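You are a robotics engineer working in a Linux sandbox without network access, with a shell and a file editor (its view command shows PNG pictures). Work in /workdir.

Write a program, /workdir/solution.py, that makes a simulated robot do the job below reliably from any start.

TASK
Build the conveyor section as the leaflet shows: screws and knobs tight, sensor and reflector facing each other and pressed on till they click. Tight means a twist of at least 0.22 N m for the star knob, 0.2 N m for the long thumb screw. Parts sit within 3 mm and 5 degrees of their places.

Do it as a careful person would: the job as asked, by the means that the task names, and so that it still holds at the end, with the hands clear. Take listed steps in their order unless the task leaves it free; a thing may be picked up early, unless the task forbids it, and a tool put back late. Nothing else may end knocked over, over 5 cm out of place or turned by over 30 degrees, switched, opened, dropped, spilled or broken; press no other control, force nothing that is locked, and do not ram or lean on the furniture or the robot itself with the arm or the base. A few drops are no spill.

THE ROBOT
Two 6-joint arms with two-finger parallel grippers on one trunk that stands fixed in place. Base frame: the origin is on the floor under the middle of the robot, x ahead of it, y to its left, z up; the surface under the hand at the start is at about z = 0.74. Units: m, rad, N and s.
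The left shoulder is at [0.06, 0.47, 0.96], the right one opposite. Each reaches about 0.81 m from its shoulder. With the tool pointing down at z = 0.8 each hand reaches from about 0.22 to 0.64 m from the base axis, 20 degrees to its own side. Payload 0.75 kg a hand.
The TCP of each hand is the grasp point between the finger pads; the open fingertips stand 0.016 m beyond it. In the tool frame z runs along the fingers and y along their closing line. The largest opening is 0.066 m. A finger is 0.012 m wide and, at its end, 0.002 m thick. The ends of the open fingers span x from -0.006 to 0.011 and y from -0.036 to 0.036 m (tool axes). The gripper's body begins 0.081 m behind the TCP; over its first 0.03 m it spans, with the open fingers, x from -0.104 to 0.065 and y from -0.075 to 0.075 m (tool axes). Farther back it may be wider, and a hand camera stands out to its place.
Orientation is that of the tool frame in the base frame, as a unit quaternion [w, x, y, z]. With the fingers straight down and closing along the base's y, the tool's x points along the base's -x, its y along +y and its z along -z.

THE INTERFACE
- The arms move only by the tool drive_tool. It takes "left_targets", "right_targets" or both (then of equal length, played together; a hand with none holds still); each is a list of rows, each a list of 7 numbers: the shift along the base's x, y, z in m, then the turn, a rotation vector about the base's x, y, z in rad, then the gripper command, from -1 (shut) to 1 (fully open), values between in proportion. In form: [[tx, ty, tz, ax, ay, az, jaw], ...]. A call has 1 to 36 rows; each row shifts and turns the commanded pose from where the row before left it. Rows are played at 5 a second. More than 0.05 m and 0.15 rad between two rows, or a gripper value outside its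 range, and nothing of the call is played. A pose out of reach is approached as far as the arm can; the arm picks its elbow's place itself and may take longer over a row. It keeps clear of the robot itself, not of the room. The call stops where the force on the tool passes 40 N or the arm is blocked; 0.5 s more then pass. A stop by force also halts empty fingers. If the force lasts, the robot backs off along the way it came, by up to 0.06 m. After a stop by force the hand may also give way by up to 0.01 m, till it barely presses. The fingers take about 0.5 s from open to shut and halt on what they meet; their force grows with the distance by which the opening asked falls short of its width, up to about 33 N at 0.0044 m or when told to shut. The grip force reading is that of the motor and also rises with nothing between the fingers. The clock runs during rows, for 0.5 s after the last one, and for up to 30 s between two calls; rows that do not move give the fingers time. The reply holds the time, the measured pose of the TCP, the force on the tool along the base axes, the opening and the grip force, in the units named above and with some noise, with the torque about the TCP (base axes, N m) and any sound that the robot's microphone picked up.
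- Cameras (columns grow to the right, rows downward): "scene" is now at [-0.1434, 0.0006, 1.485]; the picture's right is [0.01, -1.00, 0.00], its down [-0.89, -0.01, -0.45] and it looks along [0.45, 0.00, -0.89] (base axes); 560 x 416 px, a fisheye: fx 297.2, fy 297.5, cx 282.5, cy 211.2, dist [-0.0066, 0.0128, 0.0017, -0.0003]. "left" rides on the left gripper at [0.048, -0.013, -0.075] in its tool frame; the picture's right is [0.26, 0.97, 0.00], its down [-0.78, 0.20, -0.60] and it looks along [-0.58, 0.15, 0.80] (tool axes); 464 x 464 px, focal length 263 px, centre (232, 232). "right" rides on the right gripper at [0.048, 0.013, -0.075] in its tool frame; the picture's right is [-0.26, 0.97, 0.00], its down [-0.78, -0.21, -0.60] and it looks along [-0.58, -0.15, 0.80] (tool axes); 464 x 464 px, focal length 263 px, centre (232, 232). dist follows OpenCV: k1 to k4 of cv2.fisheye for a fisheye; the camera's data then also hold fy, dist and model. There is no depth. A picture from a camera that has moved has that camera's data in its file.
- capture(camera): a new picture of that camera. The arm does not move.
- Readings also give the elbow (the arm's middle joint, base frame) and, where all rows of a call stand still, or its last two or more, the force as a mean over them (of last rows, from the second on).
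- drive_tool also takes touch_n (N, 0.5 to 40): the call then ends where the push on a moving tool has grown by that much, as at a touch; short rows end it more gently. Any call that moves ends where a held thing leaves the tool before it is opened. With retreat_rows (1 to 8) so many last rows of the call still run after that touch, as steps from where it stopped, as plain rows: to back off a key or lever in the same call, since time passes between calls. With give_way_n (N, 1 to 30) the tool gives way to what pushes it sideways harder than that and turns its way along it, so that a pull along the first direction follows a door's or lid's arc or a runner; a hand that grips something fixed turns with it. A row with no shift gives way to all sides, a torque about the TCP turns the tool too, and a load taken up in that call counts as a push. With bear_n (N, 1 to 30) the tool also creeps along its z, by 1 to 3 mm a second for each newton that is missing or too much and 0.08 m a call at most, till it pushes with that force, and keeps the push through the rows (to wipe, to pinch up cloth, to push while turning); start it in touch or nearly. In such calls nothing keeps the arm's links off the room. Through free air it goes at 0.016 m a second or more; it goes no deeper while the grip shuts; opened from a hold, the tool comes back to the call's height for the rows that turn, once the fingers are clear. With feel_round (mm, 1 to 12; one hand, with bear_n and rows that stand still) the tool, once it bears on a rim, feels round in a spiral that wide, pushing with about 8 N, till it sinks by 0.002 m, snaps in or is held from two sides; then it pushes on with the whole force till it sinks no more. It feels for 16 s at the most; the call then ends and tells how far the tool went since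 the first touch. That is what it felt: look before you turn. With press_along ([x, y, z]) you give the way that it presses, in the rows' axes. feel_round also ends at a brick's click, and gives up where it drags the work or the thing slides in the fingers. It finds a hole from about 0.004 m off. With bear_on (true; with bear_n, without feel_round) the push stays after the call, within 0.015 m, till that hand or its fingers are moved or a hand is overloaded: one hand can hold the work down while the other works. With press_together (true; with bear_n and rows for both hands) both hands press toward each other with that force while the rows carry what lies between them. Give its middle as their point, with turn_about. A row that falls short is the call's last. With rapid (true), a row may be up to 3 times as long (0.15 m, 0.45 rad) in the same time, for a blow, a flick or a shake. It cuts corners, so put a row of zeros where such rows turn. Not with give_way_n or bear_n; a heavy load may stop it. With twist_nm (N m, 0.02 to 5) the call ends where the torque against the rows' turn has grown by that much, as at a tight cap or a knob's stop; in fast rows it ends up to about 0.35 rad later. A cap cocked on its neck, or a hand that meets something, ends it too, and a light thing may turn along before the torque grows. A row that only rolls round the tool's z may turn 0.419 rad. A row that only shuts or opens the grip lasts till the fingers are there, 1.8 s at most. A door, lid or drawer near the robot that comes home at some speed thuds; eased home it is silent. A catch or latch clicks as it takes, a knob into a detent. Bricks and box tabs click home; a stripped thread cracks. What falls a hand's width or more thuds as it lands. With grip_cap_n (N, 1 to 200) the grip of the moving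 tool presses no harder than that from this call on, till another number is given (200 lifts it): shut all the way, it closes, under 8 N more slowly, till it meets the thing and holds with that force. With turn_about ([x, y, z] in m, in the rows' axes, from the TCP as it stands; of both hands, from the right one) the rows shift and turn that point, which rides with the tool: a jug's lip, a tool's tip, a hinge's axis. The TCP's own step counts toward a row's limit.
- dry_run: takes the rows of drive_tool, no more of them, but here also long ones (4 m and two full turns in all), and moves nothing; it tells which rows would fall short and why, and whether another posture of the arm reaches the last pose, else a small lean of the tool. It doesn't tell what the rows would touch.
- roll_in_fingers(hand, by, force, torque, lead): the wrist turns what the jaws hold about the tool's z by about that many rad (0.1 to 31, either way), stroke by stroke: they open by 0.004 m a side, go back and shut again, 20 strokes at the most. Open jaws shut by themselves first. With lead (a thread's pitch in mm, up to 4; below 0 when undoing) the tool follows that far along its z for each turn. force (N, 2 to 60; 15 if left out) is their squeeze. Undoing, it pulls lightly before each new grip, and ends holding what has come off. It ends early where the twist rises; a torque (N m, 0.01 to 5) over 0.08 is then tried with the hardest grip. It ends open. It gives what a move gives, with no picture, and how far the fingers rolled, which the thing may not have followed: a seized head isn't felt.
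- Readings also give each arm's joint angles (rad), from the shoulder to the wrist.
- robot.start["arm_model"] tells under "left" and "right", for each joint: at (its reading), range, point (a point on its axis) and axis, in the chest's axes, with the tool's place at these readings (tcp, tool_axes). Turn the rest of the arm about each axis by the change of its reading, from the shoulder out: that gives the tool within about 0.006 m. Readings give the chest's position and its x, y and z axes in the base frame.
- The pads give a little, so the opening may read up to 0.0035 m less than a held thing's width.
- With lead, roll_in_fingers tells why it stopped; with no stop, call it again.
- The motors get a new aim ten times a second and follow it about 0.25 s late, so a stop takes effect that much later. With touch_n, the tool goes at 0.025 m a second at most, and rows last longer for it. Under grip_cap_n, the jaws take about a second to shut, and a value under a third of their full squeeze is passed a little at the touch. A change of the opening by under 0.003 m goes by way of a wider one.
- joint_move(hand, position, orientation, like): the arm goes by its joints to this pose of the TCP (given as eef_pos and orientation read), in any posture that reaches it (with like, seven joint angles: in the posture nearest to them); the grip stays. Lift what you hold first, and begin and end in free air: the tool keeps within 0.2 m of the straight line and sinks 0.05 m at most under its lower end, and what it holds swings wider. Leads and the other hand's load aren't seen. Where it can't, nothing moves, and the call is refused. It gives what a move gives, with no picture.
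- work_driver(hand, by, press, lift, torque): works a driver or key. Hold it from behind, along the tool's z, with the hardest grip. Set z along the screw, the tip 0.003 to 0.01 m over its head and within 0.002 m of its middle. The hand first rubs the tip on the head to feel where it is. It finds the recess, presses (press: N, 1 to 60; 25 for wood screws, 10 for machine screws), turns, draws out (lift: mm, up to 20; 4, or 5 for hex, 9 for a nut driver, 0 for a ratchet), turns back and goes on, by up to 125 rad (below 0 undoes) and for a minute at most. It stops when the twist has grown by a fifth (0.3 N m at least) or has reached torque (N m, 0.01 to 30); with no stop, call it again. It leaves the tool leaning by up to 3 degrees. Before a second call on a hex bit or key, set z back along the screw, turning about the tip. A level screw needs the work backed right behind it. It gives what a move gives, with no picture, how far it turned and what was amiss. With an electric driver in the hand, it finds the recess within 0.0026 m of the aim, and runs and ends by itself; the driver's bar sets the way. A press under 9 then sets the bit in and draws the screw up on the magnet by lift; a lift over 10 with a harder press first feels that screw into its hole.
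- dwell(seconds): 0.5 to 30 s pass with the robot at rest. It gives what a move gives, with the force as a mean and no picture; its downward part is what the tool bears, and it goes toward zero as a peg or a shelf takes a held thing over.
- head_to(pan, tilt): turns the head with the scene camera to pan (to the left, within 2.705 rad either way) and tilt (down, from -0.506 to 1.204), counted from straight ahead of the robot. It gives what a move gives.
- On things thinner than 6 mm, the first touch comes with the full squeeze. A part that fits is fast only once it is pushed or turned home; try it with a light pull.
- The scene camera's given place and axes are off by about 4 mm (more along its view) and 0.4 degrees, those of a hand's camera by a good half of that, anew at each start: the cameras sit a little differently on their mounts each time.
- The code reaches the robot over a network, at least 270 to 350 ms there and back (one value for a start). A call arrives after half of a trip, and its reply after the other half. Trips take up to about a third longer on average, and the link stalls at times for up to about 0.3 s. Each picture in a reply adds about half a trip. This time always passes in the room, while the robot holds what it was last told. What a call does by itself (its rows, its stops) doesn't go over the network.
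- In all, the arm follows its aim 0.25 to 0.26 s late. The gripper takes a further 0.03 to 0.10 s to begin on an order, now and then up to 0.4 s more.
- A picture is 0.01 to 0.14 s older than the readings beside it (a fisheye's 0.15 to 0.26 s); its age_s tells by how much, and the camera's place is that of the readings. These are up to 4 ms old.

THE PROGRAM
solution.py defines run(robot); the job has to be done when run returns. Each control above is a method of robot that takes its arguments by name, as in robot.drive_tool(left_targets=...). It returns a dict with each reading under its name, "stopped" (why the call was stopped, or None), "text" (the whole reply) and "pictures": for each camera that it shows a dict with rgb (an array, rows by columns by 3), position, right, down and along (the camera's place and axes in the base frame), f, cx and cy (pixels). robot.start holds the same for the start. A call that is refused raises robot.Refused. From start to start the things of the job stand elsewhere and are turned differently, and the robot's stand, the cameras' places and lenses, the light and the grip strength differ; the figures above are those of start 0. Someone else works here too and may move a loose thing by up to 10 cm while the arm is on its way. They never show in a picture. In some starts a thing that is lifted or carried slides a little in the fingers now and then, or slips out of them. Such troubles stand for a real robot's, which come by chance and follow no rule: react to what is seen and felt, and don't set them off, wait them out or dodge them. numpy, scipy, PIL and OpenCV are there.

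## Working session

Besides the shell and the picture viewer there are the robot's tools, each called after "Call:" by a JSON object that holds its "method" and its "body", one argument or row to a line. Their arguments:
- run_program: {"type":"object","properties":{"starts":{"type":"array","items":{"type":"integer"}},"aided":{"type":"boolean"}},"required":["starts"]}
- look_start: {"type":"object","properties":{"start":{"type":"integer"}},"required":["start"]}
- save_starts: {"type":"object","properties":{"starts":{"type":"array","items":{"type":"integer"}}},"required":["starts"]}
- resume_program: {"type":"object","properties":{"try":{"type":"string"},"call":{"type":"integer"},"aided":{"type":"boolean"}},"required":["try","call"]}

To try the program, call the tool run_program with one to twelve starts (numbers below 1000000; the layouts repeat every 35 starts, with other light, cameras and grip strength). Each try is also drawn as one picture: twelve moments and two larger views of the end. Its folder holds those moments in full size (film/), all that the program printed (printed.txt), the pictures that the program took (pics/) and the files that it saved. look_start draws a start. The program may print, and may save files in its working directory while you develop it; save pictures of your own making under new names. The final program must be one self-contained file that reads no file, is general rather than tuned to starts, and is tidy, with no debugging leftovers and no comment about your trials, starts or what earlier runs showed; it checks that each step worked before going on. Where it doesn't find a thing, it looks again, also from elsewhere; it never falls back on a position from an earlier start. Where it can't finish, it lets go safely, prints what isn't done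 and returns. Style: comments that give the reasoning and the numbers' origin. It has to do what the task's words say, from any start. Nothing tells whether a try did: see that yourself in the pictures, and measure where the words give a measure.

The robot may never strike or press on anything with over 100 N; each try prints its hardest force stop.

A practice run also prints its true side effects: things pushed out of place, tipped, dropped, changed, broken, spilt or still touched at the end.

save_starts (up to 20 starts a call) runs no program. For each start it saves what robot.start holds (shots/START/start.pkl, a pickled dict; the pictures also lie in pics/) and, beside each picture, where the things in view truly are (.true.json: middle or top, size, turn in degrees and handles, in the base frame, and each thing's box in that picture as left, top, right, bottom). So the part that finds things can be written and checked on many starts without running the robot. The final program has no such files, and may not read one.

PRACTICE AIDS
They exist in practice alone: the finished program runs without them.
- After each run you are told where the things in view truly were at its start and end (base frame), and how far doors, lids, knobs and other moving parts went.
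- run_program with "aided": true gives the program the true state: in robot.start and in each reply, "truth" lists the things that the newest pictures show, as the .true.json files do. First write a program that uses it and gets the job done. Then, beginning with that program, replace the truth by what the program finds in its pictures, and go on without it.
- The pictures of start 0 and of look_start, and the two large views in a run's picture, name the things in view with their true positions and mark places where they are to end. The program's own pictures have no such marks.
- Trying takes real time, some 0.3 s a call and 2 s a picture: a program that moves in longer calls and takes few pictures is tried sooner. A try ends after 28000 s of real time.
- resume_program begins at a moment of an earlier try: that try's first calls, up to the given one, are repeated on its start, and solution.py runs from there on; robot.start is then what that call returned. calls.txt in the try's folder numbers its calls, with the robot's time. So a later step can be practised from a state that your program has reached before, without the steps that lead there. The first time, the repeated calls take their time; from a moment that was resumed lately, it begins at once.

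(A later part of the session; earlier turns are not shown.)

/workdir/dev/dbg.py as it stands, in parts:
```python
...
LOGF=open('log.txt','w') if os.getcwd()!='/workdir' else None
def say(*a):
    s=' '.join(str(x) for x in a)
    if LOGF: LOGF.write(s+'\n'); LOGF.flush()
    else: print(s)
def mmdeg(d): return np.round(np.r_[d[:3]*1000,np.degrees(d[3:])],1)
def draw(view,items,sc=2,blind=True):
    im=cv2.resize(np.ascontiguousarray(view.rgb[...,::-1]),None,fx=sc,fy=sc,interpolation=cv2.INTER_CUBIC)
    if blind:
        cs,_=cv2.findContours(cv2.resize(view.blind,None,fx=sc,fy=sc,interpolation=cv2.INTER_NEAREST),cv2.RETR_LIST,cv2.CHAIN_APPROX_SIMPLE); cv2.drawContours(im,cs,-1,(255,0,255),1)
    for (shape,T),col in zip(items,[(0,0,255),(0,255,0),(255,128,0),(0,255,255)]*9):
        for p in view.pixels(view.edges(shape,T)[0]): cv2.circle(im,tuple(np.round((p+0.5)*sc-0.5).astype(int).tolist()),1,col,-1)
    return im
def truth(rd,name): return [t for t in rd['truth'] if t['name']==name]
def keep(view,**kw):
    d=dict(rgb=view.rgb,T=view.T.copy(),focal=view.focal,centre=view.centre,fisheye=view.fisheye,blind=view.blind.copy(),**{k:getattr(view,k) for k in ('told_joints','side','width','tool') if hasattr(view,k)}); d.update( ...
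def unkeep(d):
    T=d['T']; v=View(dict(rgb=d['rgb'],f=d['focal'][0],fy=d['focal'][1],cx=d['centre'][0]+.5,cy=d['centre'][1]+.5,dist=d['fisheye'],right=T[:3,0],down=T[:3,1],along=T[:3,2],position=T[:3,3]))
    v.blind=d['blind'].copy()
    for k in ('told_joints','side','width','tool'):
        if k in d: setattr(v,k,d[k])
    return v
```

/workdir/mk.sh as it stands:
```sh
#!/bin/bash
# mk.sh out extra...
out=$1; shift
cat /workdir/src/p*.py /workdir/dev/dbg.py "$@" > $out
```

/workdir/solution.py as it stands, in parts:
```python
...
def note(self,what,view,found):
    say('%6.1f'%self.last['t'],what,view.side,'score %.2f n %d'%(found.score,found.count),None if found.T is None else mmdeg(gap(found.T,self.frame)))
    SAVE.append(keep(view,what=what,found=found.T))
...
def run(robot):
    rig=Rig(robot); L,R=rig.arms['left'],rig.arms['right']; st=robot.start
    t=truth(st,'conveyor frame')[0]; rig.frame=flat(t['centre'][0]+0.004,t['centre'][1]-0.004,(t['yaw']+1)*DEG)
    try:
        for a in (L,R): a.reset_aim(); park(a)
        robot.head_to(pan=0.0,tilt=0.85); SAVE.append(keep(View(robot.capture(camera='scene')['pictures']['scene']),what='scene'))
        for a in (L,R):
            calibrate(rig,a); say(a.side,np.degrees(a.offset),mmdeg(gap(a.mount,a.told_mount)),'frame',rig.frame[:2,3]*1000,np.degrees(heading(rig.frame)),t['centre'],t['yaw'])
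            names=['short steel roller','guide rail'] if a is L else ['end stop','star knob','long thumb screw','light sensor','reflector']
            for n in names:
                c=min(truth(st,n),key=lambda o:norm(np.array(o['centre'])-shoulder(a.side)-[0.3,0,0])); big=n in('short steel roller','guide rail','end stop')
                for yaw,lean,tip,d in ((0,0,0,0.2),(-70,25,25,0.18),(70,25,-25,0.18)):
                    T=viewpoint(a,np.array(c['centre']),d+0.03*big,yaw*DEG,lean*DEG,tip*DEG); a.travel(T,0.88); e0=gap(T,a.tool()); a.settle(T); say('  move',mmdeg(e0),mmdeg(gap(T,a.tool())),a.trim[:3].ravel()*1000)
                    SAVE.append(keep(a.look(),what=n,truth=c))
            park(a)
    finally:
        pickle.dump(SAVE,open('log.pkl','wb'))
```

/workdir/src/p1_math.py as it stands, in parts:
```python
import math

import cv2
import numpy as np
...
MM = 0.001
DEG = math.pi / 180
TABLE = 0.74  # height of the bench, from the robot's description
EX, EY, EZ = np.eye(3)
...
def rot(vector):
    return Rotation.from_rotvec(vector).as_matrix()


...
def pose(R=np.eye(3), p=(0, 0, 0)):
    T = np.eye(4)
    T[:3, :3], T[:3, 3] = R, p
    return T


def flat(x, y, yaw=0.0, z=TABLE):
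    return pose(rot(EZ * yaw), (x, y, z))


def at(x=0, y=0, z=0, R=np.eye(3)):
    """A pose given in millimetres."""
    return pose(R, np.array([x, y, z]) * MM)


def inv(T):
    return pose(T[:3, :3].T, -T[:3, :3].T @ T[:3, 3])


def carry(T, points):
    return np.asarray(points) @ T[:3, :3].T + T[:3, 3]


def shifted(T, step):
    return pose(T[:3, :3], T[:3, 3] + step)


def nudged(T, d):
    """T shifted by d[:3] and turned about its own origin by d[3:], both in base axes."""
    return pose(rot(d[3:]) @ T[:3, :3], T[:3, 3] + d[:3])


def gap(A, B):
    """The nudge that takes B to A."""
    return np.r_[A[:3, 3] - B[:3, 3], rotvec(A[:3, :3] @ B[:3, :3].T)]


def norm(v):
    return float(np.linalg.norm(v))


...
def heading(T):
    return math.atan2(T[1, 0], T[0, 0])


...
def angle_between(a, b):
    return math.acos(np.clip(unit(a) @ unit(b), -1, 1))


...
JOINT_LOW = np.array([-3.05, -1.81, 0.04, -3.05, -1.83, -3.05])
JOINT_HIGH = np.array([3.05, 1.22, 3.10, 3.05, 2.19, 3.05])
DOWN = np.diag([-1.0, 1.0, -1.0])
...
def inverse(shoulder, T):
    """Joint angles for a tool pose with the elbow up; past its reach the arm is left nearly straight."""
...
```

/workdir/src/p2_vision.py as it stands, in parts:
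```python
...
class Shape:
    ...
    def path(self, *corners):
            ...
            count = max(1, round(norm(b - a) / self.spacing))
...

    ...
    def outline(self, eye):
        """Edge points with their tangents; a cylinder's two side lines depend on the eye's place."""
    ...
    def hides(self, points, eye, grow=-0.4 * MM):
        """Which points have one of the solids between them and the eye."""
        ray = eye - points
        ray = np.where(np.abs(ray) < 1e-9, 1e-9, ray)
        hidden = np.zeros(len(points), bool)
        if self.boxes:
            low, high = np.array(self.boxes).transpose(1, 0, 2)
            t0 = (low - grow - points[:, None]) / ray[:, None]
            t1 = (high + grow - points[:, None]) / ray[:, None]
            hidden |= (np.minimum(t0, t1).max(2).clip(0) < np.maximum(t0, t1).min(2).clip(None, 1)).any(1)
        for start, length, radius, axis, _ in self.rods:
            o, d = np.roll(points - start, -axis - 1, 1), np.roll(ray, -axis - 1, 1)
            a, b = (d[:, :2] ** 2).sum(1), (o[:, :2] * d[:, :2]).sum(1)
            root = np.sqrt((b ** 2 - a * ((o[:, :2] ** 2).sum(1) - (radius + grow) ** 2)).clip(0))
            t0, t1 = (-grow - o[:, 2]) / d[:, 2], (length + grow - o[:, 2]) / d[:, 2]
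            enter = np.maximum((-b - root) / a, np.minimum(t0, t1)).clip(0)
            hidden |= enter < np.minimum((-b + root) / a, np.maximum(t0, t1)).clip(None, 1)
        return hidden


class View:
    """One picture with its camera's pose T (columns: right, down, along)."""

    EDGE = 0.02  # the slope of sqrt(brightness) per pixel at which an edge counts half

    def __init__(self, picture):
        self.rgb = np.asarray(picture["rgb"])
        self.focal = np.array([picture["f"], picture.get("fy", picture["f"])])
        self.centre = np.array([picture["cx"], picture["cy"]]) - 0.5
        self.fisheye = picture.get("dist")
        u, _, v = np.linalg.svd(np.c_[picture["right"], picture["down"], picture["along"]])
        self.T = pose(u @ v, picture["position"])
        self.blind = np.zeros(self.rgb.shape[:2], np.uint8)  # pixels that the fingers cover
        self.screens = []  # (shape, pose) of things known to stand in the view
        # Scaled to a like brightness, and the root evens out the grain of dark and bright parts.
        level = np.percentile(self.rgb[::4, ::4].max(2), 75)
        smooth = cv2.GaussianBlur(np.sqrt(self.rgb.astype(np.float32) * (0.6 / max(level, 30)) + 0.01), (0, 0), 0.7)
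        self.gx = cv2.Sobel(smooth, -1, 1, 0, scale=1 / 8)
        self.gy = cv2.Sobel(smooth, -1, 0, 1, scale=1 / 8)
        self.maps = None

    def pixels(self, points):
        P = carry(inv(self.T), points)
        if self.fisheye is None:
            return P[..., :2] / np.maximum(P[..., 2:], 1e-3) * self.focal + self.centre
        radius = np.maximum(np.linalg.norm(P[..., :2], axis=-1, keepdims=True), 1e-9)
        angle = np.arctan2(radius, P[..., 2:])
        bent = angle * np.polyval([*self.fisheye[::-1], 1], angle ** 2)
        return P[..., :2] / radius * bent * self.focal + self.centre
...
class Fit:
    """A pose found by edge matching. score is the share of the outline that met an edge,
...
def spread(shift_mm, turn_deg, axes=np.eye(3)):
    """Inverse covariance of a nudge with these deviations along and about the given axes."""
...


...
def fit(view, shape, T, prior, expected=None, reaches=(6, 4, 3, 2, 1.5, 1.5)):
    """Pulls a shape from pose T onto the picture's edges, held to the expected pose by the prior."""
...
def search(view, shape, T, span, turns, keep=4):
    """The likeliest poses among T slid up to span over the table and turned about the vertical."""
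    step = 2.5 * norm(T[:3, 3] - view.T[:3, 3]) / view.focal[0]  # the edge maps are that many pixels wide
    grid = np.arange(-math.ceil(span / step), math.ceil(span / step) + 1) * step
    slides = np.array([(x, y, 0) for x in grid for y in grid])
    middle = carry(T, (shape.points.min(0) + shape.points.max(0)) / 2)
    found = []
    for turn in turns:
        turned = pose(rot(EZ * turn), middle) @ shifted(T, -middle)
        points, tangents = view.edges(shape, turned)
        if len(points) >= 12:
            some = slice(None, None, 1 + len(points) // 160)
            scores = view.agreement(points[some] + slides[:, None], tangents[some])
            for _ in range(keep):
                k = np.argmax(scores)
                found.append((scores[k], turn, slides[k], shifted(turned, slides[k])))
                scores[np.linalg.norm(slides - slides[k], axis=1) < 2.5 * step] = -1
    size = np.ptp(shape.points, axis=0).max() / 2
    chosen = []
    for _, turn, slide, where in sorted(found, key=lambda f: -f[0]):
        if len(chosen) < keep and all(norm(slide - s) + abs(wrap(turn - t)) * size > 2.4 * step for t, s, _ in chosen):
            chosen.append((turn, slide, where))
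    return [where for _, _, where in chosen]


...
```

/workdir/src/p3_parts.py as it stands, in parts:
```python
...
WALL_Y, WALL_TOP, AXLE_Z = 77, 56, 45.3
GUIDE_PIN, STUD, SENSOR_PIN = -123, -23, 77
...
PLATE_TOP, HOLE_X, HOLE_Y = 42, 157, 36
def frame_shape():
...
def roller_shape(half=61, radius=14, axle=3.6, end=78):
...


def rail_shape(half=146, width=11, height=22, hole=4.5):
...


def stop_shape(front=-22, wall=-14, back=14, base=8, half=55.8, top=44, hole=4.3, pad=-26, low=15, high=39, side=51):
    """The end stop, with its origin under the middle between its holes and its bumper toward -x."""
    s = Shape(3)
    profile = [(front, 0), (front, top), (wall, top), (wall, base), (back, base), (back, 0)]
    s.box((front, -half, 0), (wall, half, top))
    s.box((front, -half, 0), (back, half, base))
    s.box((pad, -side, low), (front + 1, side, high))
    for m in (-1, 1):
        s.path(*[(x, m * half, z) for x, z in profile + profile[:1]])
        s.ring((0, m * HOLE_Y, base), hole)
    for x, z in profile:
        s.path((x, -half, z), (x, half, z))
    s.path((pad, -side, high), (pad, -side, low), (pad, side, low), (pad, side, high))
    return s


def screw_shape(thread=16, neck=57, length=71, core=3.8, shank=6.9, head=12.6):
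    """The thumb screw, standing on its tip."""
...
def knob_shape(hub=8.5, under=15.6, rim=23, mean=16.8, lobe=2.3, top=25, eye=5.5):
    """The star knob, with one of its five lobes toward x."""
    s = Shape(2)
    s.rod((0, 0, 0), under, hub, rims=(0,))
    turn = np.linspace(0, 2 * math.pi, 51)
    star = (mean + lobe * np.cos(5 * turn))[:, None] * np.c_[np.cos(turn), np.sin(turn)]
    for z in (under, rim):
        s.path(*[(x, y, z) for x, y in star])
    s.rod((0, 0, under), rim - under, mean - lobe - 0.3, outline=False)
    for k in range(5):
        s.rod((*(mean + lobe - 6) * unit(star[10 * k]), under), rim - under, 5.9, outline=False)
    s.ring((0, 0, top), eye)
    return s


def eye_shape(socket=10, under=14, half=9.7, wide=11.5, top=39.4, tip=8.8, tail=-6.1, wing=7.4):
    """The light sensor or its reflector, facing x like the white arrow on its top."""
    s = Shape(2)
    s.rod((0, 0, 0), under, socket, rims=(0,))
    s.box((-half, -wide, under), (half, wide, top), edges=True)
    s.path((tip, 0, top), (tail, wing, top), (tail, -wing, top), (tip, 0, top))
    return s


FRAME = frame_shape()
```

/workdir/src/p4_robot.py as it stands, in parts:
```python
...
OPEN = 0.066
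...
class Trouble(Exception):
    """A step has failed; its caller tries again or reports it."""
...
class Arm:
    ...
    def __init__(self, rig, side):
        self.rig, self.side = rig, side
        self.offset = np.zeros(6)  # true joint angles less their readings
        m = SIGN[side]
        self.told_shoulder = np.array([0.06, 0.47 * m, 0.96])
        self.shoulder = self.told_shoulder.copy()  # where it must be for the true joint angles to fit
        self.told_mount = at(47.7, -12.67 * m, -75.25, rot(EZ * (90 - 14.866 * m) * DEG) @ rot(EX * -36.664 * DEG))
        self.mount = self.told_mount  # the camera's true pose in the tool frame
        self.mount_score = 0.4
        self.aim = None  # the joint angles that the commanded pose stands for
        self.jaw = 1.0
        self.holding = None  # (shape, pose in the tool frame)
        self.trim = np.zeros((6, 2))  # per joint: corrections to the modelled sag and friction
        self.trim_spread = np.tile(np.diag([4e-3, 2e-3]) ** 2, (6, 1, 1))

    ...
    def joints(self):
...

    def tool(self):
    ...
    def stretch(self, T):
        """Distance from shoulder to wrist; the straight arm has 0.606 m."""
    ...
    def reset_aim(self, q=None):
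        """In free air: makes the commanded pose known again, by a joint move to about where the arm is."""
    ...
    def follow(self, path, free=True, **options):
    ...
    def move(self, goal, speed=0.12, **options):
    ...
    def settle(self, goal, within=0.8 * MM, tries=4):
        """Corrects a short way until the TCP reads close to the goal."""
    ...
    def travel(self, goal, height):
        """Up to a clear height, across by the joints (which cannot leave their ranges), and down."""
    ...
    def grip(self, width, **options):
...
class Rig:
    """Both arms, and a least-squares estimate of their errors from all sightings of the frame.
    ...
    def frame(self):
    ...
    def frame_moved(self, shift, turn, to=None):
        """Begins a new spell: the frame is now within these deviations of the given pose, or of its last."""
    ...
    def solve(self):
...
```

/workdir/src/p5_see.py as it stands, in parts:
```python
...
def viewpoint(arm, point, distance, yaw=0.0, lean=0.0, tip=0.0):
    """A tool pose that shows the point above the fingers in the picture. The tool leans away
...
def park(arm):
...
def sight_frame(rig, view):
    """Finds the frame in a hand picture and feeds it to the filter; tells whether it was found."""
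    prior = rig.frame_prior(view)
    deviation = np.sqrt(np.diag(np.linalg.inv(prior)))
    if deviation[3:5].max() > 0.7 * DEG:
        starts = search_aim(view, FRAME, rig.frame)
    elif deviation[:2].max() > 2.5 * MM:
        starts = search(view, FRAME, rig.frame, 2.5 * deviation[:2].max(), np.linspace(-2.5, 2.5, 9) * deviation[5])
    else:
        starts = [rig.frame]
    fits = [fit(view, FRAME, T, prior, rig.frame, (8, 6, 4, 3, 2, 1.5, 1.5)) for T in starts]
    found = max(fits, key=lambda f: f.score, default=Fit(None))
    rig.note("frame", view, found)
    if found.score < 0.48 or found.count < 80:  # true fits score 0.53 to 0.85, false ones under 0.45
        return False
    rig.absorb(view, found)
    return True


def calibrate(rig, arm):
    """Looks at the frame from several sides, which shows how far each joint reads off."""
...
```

View /workdir/dev/m.png

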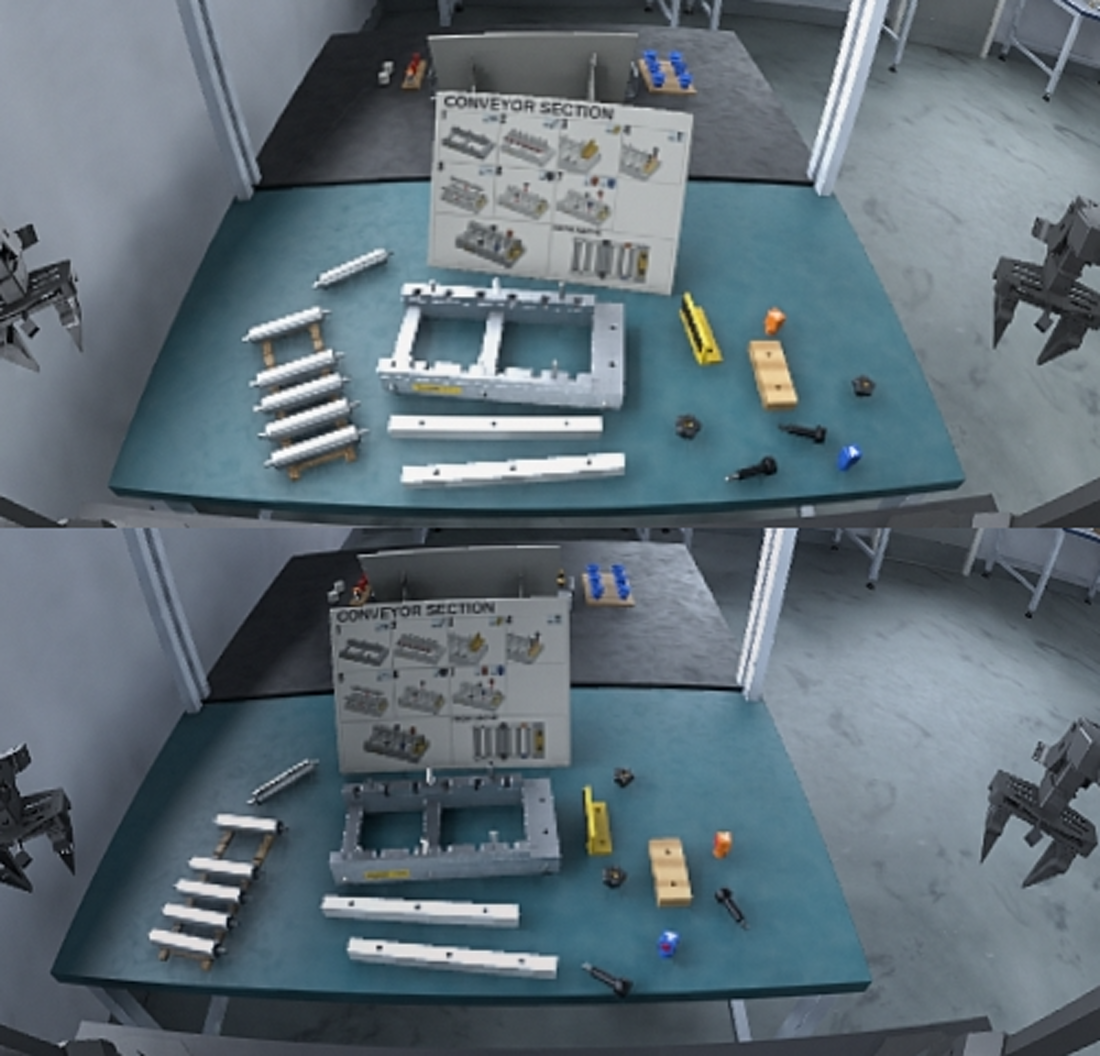

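```bash
cd /workdir; python3 - <<'E'
s=open('src/p2_vision.py').read()
s=s.replace('''        return hidden

''','''        return hidden

    def distance(self, points):
        """Each point's distance from the solids; 0 inside them."""
        nearest = np.full(len(points), np.inf)
        if self.boxes:
            low, high = np.array(self.boxes).transpose(1, 0, 2)
            outside = np.maximum(low - points[:, None], points[:, None] - high).clip(0)
            nearest = np.sqrt((outside ** 2).sum(2).min(1))
        for start, length, radius, axis, _ in self.rods:
            o = np.roll(points - start, -axis - 1, 1)
            nearest = np.minimum(nearest, np.hypot((np.hypot(o[:, 0], o[:, 1]) - radius).clip(0),
                                                   np.maximum(-o[:, 2], o[:, 2] - length).clip(0)))
        return nearest

    @cached_property
    def bounds(self):
        corners = np.vstack([self.points] + [np.array(box) for box in self.boxes])
        return corners.min(0), corners.max(0)

    @cached_property
    def middle(self):
        return sum(self.bounds) / 2

    @cached_property
    def skin(self):
        """A thinned set of surface points, for collision checks."""
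        points = np.vstack([self.outline(self.middle + eye)[0] for eye in np.eye(3)])
        return points[np.unique(np.round(points / 0.008), axis=0, return_index=True)[1]]

''',1)
s=s.replace("carry(T, (shape.points.min(0) + shape.points.max(0)) / 2)","carry(T, shape.middle)")
open('src/p2_vision.py','w').write(s)
s=open('src/p1_math.py').read()
s=s.replace("import math\n","import math\nfrom functools import cached_property, lru_cache\n",1)
open('src/p1_math.py','w').write(s)
s=open('src/p3_parts.py').read()
s=s.replace("FRAME = frame_shape()\n",'''FRAME = frame_shape()
PAD = np.array([3, 0, 10]) * MM  # the middle of the finger pads in the tool frame


class Kind:
    """A kind of part: how it looks, lies and is gripped.

    rest: its pose when it lies on the table at x = y = yaw = 0.
    turns: how many like poses it has in a full turn on the table.
    grips: (point between the pads in mm, yaw of the tool in degrees, width in mm, cost), in the part's axes.
    leans: the tool's allowed leans about its closing line, in degrees from the part's -z."""

    def __init__(self, name, shape, rest, turns, grips, leans):
        self.name, self.shape, self.rest, self.turns = name, shape, rest, turns
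        self.grasps = []  # (the tool's pose in the part's frame, width, cost)
        for point, yaw, width, cost in grips:
            for lean in leans:
                R = rot(EZ * yaw * DEG) @ DOWN @ rot(EY * lean * DEG)
                self.grasps.append((pose(R, np.array(point) * MM - R @ PAD), width * MM, cost))

    def lying(self, x, y, yaw):
        """Its pose on the table with its middle over x, y."""
        T = flat(0, 0, yaw) @ self.rest
        return shifted(T, np.r_[[x, y] - carry(T, self.shape.middle)[:2], 0])


LEANS = range(-42, 43, 6)
ROLLER = Kind("roller", roller_shape(), at(z=14), 2, [((0, 0, 0), yaw, 28, 0) for yaw in (0, 180)], LEANS)
RAIL = Kind("guide rail", rail_shape(), at(), 2,
            [((x, 0, 14), yaw, 22, abs(x) / 100) for yaw in (0, 180) for x in (-40, -20, 0, 20, 40)], LEANS)
STOP = Kind("end stop", stop_shape(), at(), 1, [((-20, 0, 33), yaw, 12, 0) for yaw in (90, 270)], LEANS)
# The screw lies on its head's rim and its tip. It is gripped by the head with the camera on the tip's side.
SCREW = Kind("thumb screw", screw_shape(), at(z=3.5, R=rot(EY * 82 * DEG)), 1, [((0, 0, 64), 180, 25, 0)],
             range(-106, -39, 6))
KNOB = Kind("star knob", knob_shape(), at(), 5, [((0, 0, 19.5), yaw, 35, 0) for yaw in range(0, 360, 36)], LEANS)
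EYE_GRIPS = [((0, 0, 30), yaw, 24, 0) for yaw in (0, 180)] + [((0, 0, 34), yaw, 21, 0.3) for yaw in (90, 270)]
SENSOR = Kind("light sensor", eye_shape(), at(), 1, EYE_GRIPS, LEANS)
REFLECTOR = Kind("reflector", SENSOR.shape, at(), 1, EYE_GRIPS, LEANS)


class Thing:
    """Something on the bench. seat is its pose on the frame, once it is fitted there."""

    def __init__(self, kind, T):
        self.kind, self.shape, self.T, self.seat = kind, kind.shape, T, None

    @property
    def centre(self):
        return carry(self.T, self.shape.middle)
''')
open('src/p3_parts.py','w').write(s)
E
cat > src/p6_handle.py <<'E'

# ---------------------------------------------------------------- picking and placing

@lru_cache(maxsize=None)
def hand_points(width_mm):
    """Points on the fingers, and a coarser grid on the gripper's body and camera, in the tool frame."""
    fingers = []
    for m in (-1, 1):
        for z in np.arange(16, -64, -5.0):
            back = 16 - z
            for x, y in ((8.3 + 0.25 * back, 0), (8.3 + 0.2 * back, 1 + 0.46 * back),
                         (-2 - 0.36 * back, 0.1 * back), (-2 - 0.3 * back, 1 + 0.46 * back)):
                fingers.append((x, m * (width_mm / 2 + y), z))
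        fingers += [(x, m * (width_mm / 2 + y), z) for y in (8, 20, 33, 46) for x, z in ((22, -43), (33, -56))]
    xs, ys = np.linspace(-104, 65, 13), np.linspace(-75, 75, 11)
    body = [(x, y, z) for x in xs for y in ys for z in (-81, -110, -140)
            if z == -81 or x in xs[[0, -1]] or y in ys[[0, -1]]]
    body += [(x, y, -68) for x in (38, 52) for y in (-30, -15, 0, 15, 30)]
    return np.array(fingers) * MM, np.array(body) * MM


def clearance(points, solids):
    """The least distance of the points from the table and the solids (shape, pose), up to 3 cm."""
    least = min(points[:, 2].min() - TABLE, 0.03)
    for shape, T in solids:
        local = carry(inv(T), points)
        near = ((local > shape.bounds[0] - least) & (local < shape.bounds[1] + least)).all(1)
        if near.any():
            least = min(least, shape.distance(local[near]).min())
    return least


def hand_clearance(T, width, solids):
    """How far the hand at T stays from the solids; its body has to keep 6 mm more than its fingers."""
    fingers, body = hand_points(round(width / MM))
    return min(clearance(carry(T, fingers), solids), clearance(carry(T, body), solids) - 0.006)


def strain(arm, T):
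    """How awkward a tool pose is for the arm, or None if it cannot take it."""
    reach = arm.stretch(T)
    if not 0.22 < reach < 0.598:
        return None
    q = inverse(arm.shoulder, T)
    if (q < JOINT_LOW + 0.15).any() or (q > JOINT_HIGH - 0.15).any() or abs(q[3]) > 1.9 or q[4] < 0.25:
        return None
    return (angle_between(T[:3, 2], -EZ) / 0.6) ** 2 + (max(reach - 0.57, 0) / 0.025) ** 2 + (q[5] / 4) ** 2


def raised(T, height):
    return shifted(T, EZ * height)


class Bench:
    """The things on the table, and the picking and placing of them."""

    SPARE = 0.012  # how much wider than a part the fingers come down

    def __init__(self, rig):
        self.rig, self.things = rig, []
        self.busy = None  # the arm that is out over the table

    def solids(self, without=None):
        for thing in self.things:
            if thing.seat is not None:
                thing.T = self.rig.frame @ thing.seat
        return [(FRAME, self.rig.frame)] + [(t.shape, t.T) for t in self.things if t is not without]

    def use(self, arm):
        """Only one arm is out over the table at a time."""
        if self.busy not in (None, arm):
            park(self.busy)
        self.busy = arm

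    def look(self, arm, without=None):
        view = arm.look()
        view.screens = self.solids(without)
        return view

    # -- choosing grasps

    def likenesses(self, thing):
        """The thing's pose, and for a roller the like ones turned about its axis."""
        if thing.kind is ROLLER:
            return spins(flat(*thing.T[:2, 3], heading(thing.T), thing.T[2, 3]), EX, range(-42, 43, 6))
        return [thing.T]

    def best_pose(self, arm, poses, grasp, width, solids, rise):
        """Of several like poses of a part the one that is easiest with this grasp: (cost, pose) or None."""
        options = []
        for T in poses:
            costs = [strain(arm, raised(T @ grasp, up)) for up in (0, rise)]
            if None not in costs:
                options.append((max(costs), T))
        for cost, T in sorted(options, key=lambda o: o[0]):
            room = min(hand_clearance(raised(T @ grasp, up), width + self.SPARE, solids) for up in (0, 0.015, 0.04))
            if room > 1.5 * MM:
                return cost + max(0.0, 1 - room / 0.005), T
        return None

    def plan(self, thing, goals, arms, solids=None):
        """The easiest way to take a thing to one of the goal poses in one grip: (cost, arm, pose, grasp) or None."""
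        solids, best = self.solids(thing) if solids is None else solids, None
        for arm in arms:
            for grasp, width, extra in thing.kind.grasps:
                start = self.best_pose(arm, self.likenesses(thing), grasp, width, solids, 0.04)
                if start and (best is None or start[0] + extra < best[0]):
                    end = self.best_pose(arm, goals, grasp, width, solids, 0.03)
                    if end and (best is None or start[0] + end[0] + extra < best[0]):
                        best = (start[0] + end[0] + extra, arm, inv(thing.T) @ start[1] @ grasp, width)
        return best

    # -- seeing a part closely

    def locate(self, view, thing, span, turns):
        """Fits a lying part near where it is thought to be; tells whether it is there."""
        loose = thing.kind is SCREW  # it may rest on its tip or on its shoulder
        prior = spread((span / MM, span / MM, 1.5 if loose else 0.7), (2, 2, 20) if loose else (0.3, 0.3, 20))
        fits = [fit(view, thing.shape, T, prior) for T in search(view, thing.shape, thing.T, span, turns, 6)]
        found = max(fits, key=lambda f: f.score, default=Fit(None))
        self.rig.note(thing.kind.name, view, found, thing)
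        if found.score < 0.4:
            return False
        thing.T = found.T
        return True

    def inspect(self, arm, thing, span=0.014):
        """Looks at a lying part from above, to learn just how it lies."""
        size = norm(thing.shape.bounds[1] - thing.shape.bounds[0])
        arm.jaw = 1.0
        arm.travel(viewpoint(arm, thing.centre, 0.17 + 0.3 * size), CLEAR)
        turns = np.arange(0, 360 / thing.kind.turns, 8) if size < 0.1 else np.arange(-6, 7, 2)
        return self.locate(self.look(arm, thing), thing, span, turns * DEG)

    def see_held(self, arm, thing):
        """Measures how a part sits in the fingers. It is centred between the pads, but can slide and swing."""
        view = self.look(arm, thing)
        expected = view.tool @ arm.held
        pads = carry(view.tool, PAD)
        lever = np.eye(6)
        lever[:3, 3:] = -np.cross(np.eye(3), expected[:3, 3] - pads).T
        prior = lever.T @ spread((2, 0.4, 2), (0.7, 4, 0.7), view.tool[:3, :3]) @ lever
        found = fit(view, thing.shape, expected, prior, reaches=(10, 7, 5, 3, 2, 1.5, 1.5))
        thing.T = expected
        self.rig.note("held " + thing.kind.name, view, found, thing)
        if found.score > 0.35:
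            thing.T, arm.held = found.T, inv(view.tool) @ found.T
        view.screens = view.screens + [(thing.shape, thing.T)]
        return view

    # -- picking

    def pick(self, arm, thing, grasp, width):
        arm.jaw = float(np.clip(2 * (width + self.SPARE) / OPEN - 1, -1, 1))
        top = carry(thing.T, thing.shape.skin)[:, 2].max()
        rise = top + 0.008 - carry(thing.T @ grasp, (3 * MM, 0, 0.016))[2]
        arm.travel(raised(thing.T @ grasp, rise), CLEAR)
        if not self.locate(self.look(arm, thing), thing, 0.003, [0]):
            raise Trouble(f"the {thing.kind.name} is no longer where it was")
        arm.settle(raised(thing.T @ grasp, rise))
        if arm.move(thing.T @ grasp, speed=0.05):
            raise Trouble(f"the fingers met something on the way down to the {thing.kind.name}")
        arm.settle(thing.T @ grasp, 1.5 * MM, 1)
        before = arm.tool()
        reading = arm.grip(0)
        held = inv(before) @ thing.T
        held[1, 3] -= carry(held, carry(grasp, PAD))[1]
        arm.held = held
        say("  grip %.1f of %.1f" % (reading / MM, width / MM), mmdeg(gap(before, thing.T @ grasp)), mmdeg(gap(arm.tool(), before)))
        if abs(reading + 0.0015 - width) > 0.005:
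            raise Trouble(f"the grip on the {thing.kind.name} closed to {reading / MM:.0f} mm")
        thing.seat = None
        arm.move(raised(arm.tool(), 0.03), speed=0.06)
        self.see_held(arm, thing)

    # -- placing

    def carry_over(self, arm, thing, goal, rise):
        """Brings the held part to just over its goal, clear of what lies on the way."""
        hang = arm.tool()[2, 3] - carry(arm.tool() @ arm.held, thing.shape.skin)[:, 2].min()
        hang = max(hang, (goal @ inv(arm.held))[2, 3] - carry(goal, thing.shape.skin)[:, 2].min())
        arm.travel(raised(goal @ inv(arm.held), rise), CLEAR - 0.016 + max(hang, 0.016))

    def lower(self, arm, goal, press=0.002, touch=5.0):
        """Lowers the tool until it touches or is just past the goal; tells how far above it the tool ends."""
        stopped = arm.move(raised(goal, -press), speed=0.02, free=False, touch_n=touch)
        error = gap(arm.tool(), goal)
        say("  lower", stopped, mmdeg(error), arm.reading("wrist_force"))
        return error[2]

    def let_go(self, arm, width, rise=0.04):
        arm.grip(min(width + self.SPARE, OPEN))
        arm.held = None
        arm.move(raised(arm.tool(), rise), speed=0.06, free=False)
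        arm.reset_aim()


CLEAR = TABLE + 0.125  # a TCP this high passes over the frame's pins


def spins(T, axis, degrees):
    return [T @ pose(rot(axis * d * DEG)) for d in degrees]

E
sed -i 's/        self.holding = None  # (shape, pose in the tool frame)/        self.held = None  # the pose of a held part in the tool frame/' src/p4_robot.py
sed -i 's/rig.note("frame", view, found)/rig.note("frame", view, found, None)/' src/p5_see.py
cat >> dev/dbg.py <<'E'
SAVE=[]; NPIC=[0]
def note(self,what,view,found,thing):
    ref=self.frame if thing is None else thing.T; shape=FRAME if thing is None else thing.shape; NPIC[0]+=1
    say('%6.1f'%self.last['t'],'p%d'%NPIC[0],what,getattr(view,'side','scene'),'score %.2f n %d'%(found.score,found.count),None if found.T is None else mmdeg(gap(found.T,ref)))
    if LOGF:
        os.makedirs('v',exist_ok=True)
        cv2.imwrite('v/%03d.jpg'%NPIC[0],draw(view,[(shape,ref if found.T is None else found.T)]),[1,88])
        pickle.dump(keep(view,what=what,found=found.T,ref=ref,rgb=cv2.imencode('.png',view.rgb)[1],blind=cv2.imencode('.png',view.blind)[1],screens=[(SHAPES.index(s),T) for s,T in view.screens]),open('v/%03d.pkl'%NPIC[0],'wb'))
Rig.note=note
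KINDS=[v for v in list(globals().values()) if isinstance(v,Kind)]; SHAPES=[FRAME]+[k.shape for k in KINDS]
def loadv(f):
    d=pickle.load(open(f,'rb')); d['rgb']=cv2.imdecode(d['rgb'],-1); d['blind']=cv2.imdecode(d['blind'],-1); v=unkeep(d); v.screens=[(SHAPES[i],T) for i,T in d['screens']]; return v,d
class Counted:
    def __init__(s,robot,n=0): s.r=robot; s.n=n; s.start=robot.start
    def __getattr__(s,name):
        def f(**kw):
            s.n+=1
            o=getattr(s.r,name)(**kw)
            if name!='capture':
                with open('replies.txt','a') as g: g.write('#%d %s %s\n%s\n'%(s.n,name,{k:(v if 'targets' not in k else len(v)) for k,v in kw.items()},o['text']))
            return o
        return f
class Pk(pickle.Pickler):
    def persistent_id(s,o):
        if isinstance(o,Counted): return ('robot',0)
        if isinstance(o,Kind): return ('kind',o.name)
        if isinstance(o,Shape) and any(o is x for x in SHAPES): return ('shape',[k.name for k in KINDS if k.shape is o][0] if o is not FRAME else 'frame')
        if isinstance(o,type) and o.__name__ in globals() and globals()[o.__name__] is o and o.__module__ not in('builtins',) and 'scipy' not in o.__module__ and 'functools' not in o.__module__: return ('class',o.__name__)
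def checkpoint(job,tag=''):
    n=job.rig.robot.n
    with open('ck%d.pkl'%n,'wb') as f: Pk(f).dump(job)
    say('== checkpoint',n,tag,'t=%.0f'%job.rig.last['t'])
def restore(path,robot):
    class Up(pickle.Unpickler):
        def persistent_load(s,p):
            K={k.name:k for k in KINDS}
            return robot if p[0]=='robot' else K[p[1]] if p[0]=='kind' else globals()[p[1]] if p[0]=='class' else FRAME if p[1]=='frame' else K[p[1]].shape
    return Up(open(path,'rb')).load()
NAMES={'short steel roller':ROLLER,'guide rail':RAIL,'end stop':STOP,'long thumb screw':SCREW,'star knob':KNOB,'light sensor':SENSOR,'reflector':REFLECTOR}
def truth_things(tr):
    out=[]
    for t in tr:
        if t['name'] in NAMES:
            k=NAMES[t['name']]; T=k.lying(*t['centre'][:2],t['yaw']*DEG)
            if k is ROLLER: T[2,3]=t['centre'][2]
            out.append(Thing(k,T))
    return out
E
cat > dev/x2.py <<'E'
RESUME=None
def set_down(b,thing,goals,arms):
    for _ in range(2):
        arm=min(arms,key=lambda a:norm(a.shoulder-thing.centre)); b.use(arm)
        if b.inspect(arm,thing): break
    cost,arm,grasp,width=b.plan(thing,goals,arms); say('plan',cost,arm.side,mmdeg(gap(grasp,pose(DOWN))))
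    b.use(arm); b.pick(arm,thing,grasp,width)
    goal=b.best_pose(arm,goals,inv(arm.held),width,b.solids(thing),0.03)[1]
    b.carry_over(arm,thing,goal,0.01); b.see_held(arm,thing)
    b.lower(arm,goal@inv(arm.held)); thing.T=goal; b.let_go(arm,width)
def pull(b,arm,u,step):
    rig=b.rig; site=np.array([u,-WALL_Y,48])*MM; b.use(arm); opts=[]
    # quasi-static prediction
    F=rig.frame; Fs=[F]
    for k in range(10):
        r=carry(F,site)[:2]-F[:2,3]; n=np.array([-r[1],r[0]]); f=np.linalg.solve(np.eye(2)+np.outer(n,n)/0.165**2,np.array(step)/10)
        F=nudged(F,np.r_[f,0,0,0,n@f/0.165**2]); Fs.append(F)
    for yaw in (0,180):
        for lean in LEANS:
            R=rot(EZ*yaw*DEG)@DOWN@rot(EY*lean*DEG); G=pose(R,site-R@PAD); c=[strain(arm,raised(X@G,up)) for X in (Fs[0],Fs[-1]) for up in (0,0.04)]
            if None not in c and hand_clearance(Fs[0]@G,0.04,b.solids())>0.002: opts.append((max(c),G))
    G=min(opts,key=lambda o:o[0])[1]; arm.jaw=0.25
    arm.travel(raised(Fs[0]@G,0.045),CLEAR); sight_frame(rig,b.look(arm)); arm.settle(raised(Fs[0]@G,0.045),0.002); arm.move(Fs[0]@G,0.06); say('  grip',arm.grip(0))
    extra=np.zeros(6)
    for X in Fs[2::2]+[Fs[-1]]*3:
        goal=X@G; q=inverse(arm.shoulder,goal); st=arm.follow([q+extra],free=False); extra=extra+0.8*(q-arm.joints())*[1,1,1,0.5,0.5,0]
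        say('  pull',st,mmdeg(gap(arm.tool(),goal)),arm.reading('wrist_force'),extra*1000,arm.width())
    arm.follow([arm.joints()],free=False); say('  relax',mmdeg(gap(arm.tool(),goal)),arm.reading('wrist_force'))
    F=Fs[-1]; F=shifted(F,np.r_[gap(arm.tool(),goal)[:2],0]); b.let_go(arm,0.03,0.05); rig.frame_moved(0.006,0.04,F)
    arm.jaw=1; arm.travel(viewpoint(arm,carry(F,(0,0,0.04)),0.26),CLEAR); sight_frame(rig,b.look(arm)); say('  frame',rig.frame[:2,3],np.degrees(heading(rig.frame)),'predicted',F[:2,3],np.degrees(heading(F)))
def run(robot):
    robot=Counted(robot); rig=Rig(robot); b=Bench(rig); L,R=rig.arms['left'],rig.arms['right']; st=robot.start
    t=truth(st,'conveyor frame')[0]; rig.frame_moved(0.006,0.02,flat(t['centre'][0],t['centre'][1],t['yaw']*DEG)); b.things=truth_things(st['truth'])
    for a in (L,R): a.reset_aim(); park(a)
    robot.head_to(pan=0.0,tilt=0.85)
    for a in (R,L): b.use(a); calibrate(rig,a)
    checkpoint(b,'calibrated')
    for k,thing in enumerate([t for t in b.things if t.kind is RAIL]):
        set_down(b,thing,[RAIL.lying(0.45,0.56+0.06*k,y) for y in (0,math.pi)],[L]); checkpoint(b,'rail parked')
    pull(b,L,-123,(-0.06,0.0)); checkpoint(b)
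    pull(b,R,112,(-0.13,0.005)); checkpoint(b)
    pull(b,L,-123,(-0.095,0.0)); checkpoint(b)
E
./mk.sh solution.py dev/x2.py; python3 - <<'E'
import sys,json; sys.path.insert(0,'/workdir')
from solution import *
class Rb: start=pickle.load(open('shots/0/start.pkl','rb'))
rig=Rig(Rb()); b=Bench(rig); tr=json.load(open('shots/0/pics/000_scene.true.json')); tr=tr if isinstance(tr,list) else tr['things']
rig.frame_moved(.005,.02,flat(0.37,0.04,-90*DEG)); b.things=[t for t in truth_things(tr) if t.kind is not RAIL]
for t in b.things:
    t0=time.time(); goals={ROLLER:spins(rig.frame@at(102,0,AXLE_Z,rot(EZ*90*DEG)),EX,range(-42,43,6))+spins(rig.frame@at(102,0,AXLE_Z,rot(EZ*-90*DEG)),EX,range(-42,43,6)),SCREW:spins(rig.frame@at(HOLE_X,HOLE_Y,42),EZ,range(0,360,15)),KNOB:spins(rig.frame@at(STUD,WALL_Y,86),EZ,range(0,360,15)),STOP:[rig.frame@at(HOLE_X,0,42)]}.get(t.kind,[rig.frame@at(SENSOR_PIN,WALL_Y,78,rot(EZ*-90*DEG))])
    p=b.plan(t,goals,rig.arms.values()); print(t.kind.name,p and (round(p[0],2),p[1].side,(t.T@p[2])[:3,2],(t.T@p[2])[:3,0]),round(time.time()-t0,1))
E
```

```text
roller (np.float64(0.35), 'left', array([ 0.,  0., -1.]), array([-0.39,  0.92,  0.  ])) 0.4
roller (np.float64(0.36), 'left', array([ 0.,  0., -1.]), array([-0.39,  0.92,  0.  ])) 0.3
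roller (np.float64(0.37), 'left', array([ 0.,  0., -1.]), array([-0.39,  0.92,  0.  ])) 0.3
roller (np.float64(0.38), 'left', array([ 0.,  0., -1.]), array([-0.39,  0.92,  0.  ])) 0.3
roller (np.float64(2.69), 'left', array([ 0.38, -0.24, -0.89]), array([-0.43,  0.81, -0.4 ])) 0.1
roller (np.float64(0.39), 'left', array([ 0.,  0., -1.]), array([-0.39,  0.92,  0.  ])) 0.2
end stop (np.float64(0.05), 'right', array([ 0.,  0., -1.]), array([-0.99, -0.12,  0.  ])) 0.1
star knob (np.float64(1.53), 'right', array([ 0.16,  0.37, -0.91]), array([-0.36, -0.84, -0.41])) 0.4
star knob (np.float64(1.61), 'right', array([ 0.33, -0.24, -0.91]), array([-0.74,  0.54, -0.41])) 0.4
thumb screw None 0.0
thumb screw None 0.0
light sensor (np.float64(0.58), 'right', array([-0.02,  0.1 , -0.99]), array([ 0.21, -0.97, -0.1 ])) 0.1
reflector (np.float64(0.5), 'right', array([-0.09, -0.05, -0.99]), array([-0.85, -0.51,  0.1 ])) 0.1
```

```bash
cd /workdir; ls; ls src dev runs; wc -l src/*.py dev/dbg.py dev/x2.py; cat mk.sh
```

```text
dev
mk.sh
pics
runs
shots
solution.py
src
start0
dev:
base.py
c1.pkl
c1.py
c2.py
c3.py
c4.py
c5.py
c6.pkl
c6.py
crop.py
d1.py
dbg.py
e1.py
e2.py
e3.py
e4.py
e5.py
e6.py
f1.py
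f2.pkl
f2.py
f3.pkl
f3.py
f4.py
f5.py
f6.py
f7.py
f8.py
g1.py
g2.py
g3.py
kin.py
kin0.py
m.png
mont.py
plot.py
summ.py
summ2.py
vis0.py
x1.py
x2.py

runs:
002_start1
004_start0
005_start0
006_start0
007_start0
007_start1
007_start3
007_start7
008_start0
008_start16
008_start3
009_start10
009_start5
010_start0
010_start12
010_start3

src:
p1_math.py
p2_vision.py
p3_parts.py
p4_robot.py
p5_see.py
p6_handle.py
  119 src/p1_math.py
  282 src/p2_vision.py
  163 src/p3_parts.py
  296 src/p4_robot.py
   52 src/p5_see.py
  203 src/p6_handle.py
   73 dev/dbg.py
   42 dev/x2.py
 1230 total
#!/bin/bash
# mk.sh out extra...
out=$1; shift
cat /workdir/src/p*.py /workdir/dev/dbg.py "$@" > $out
```

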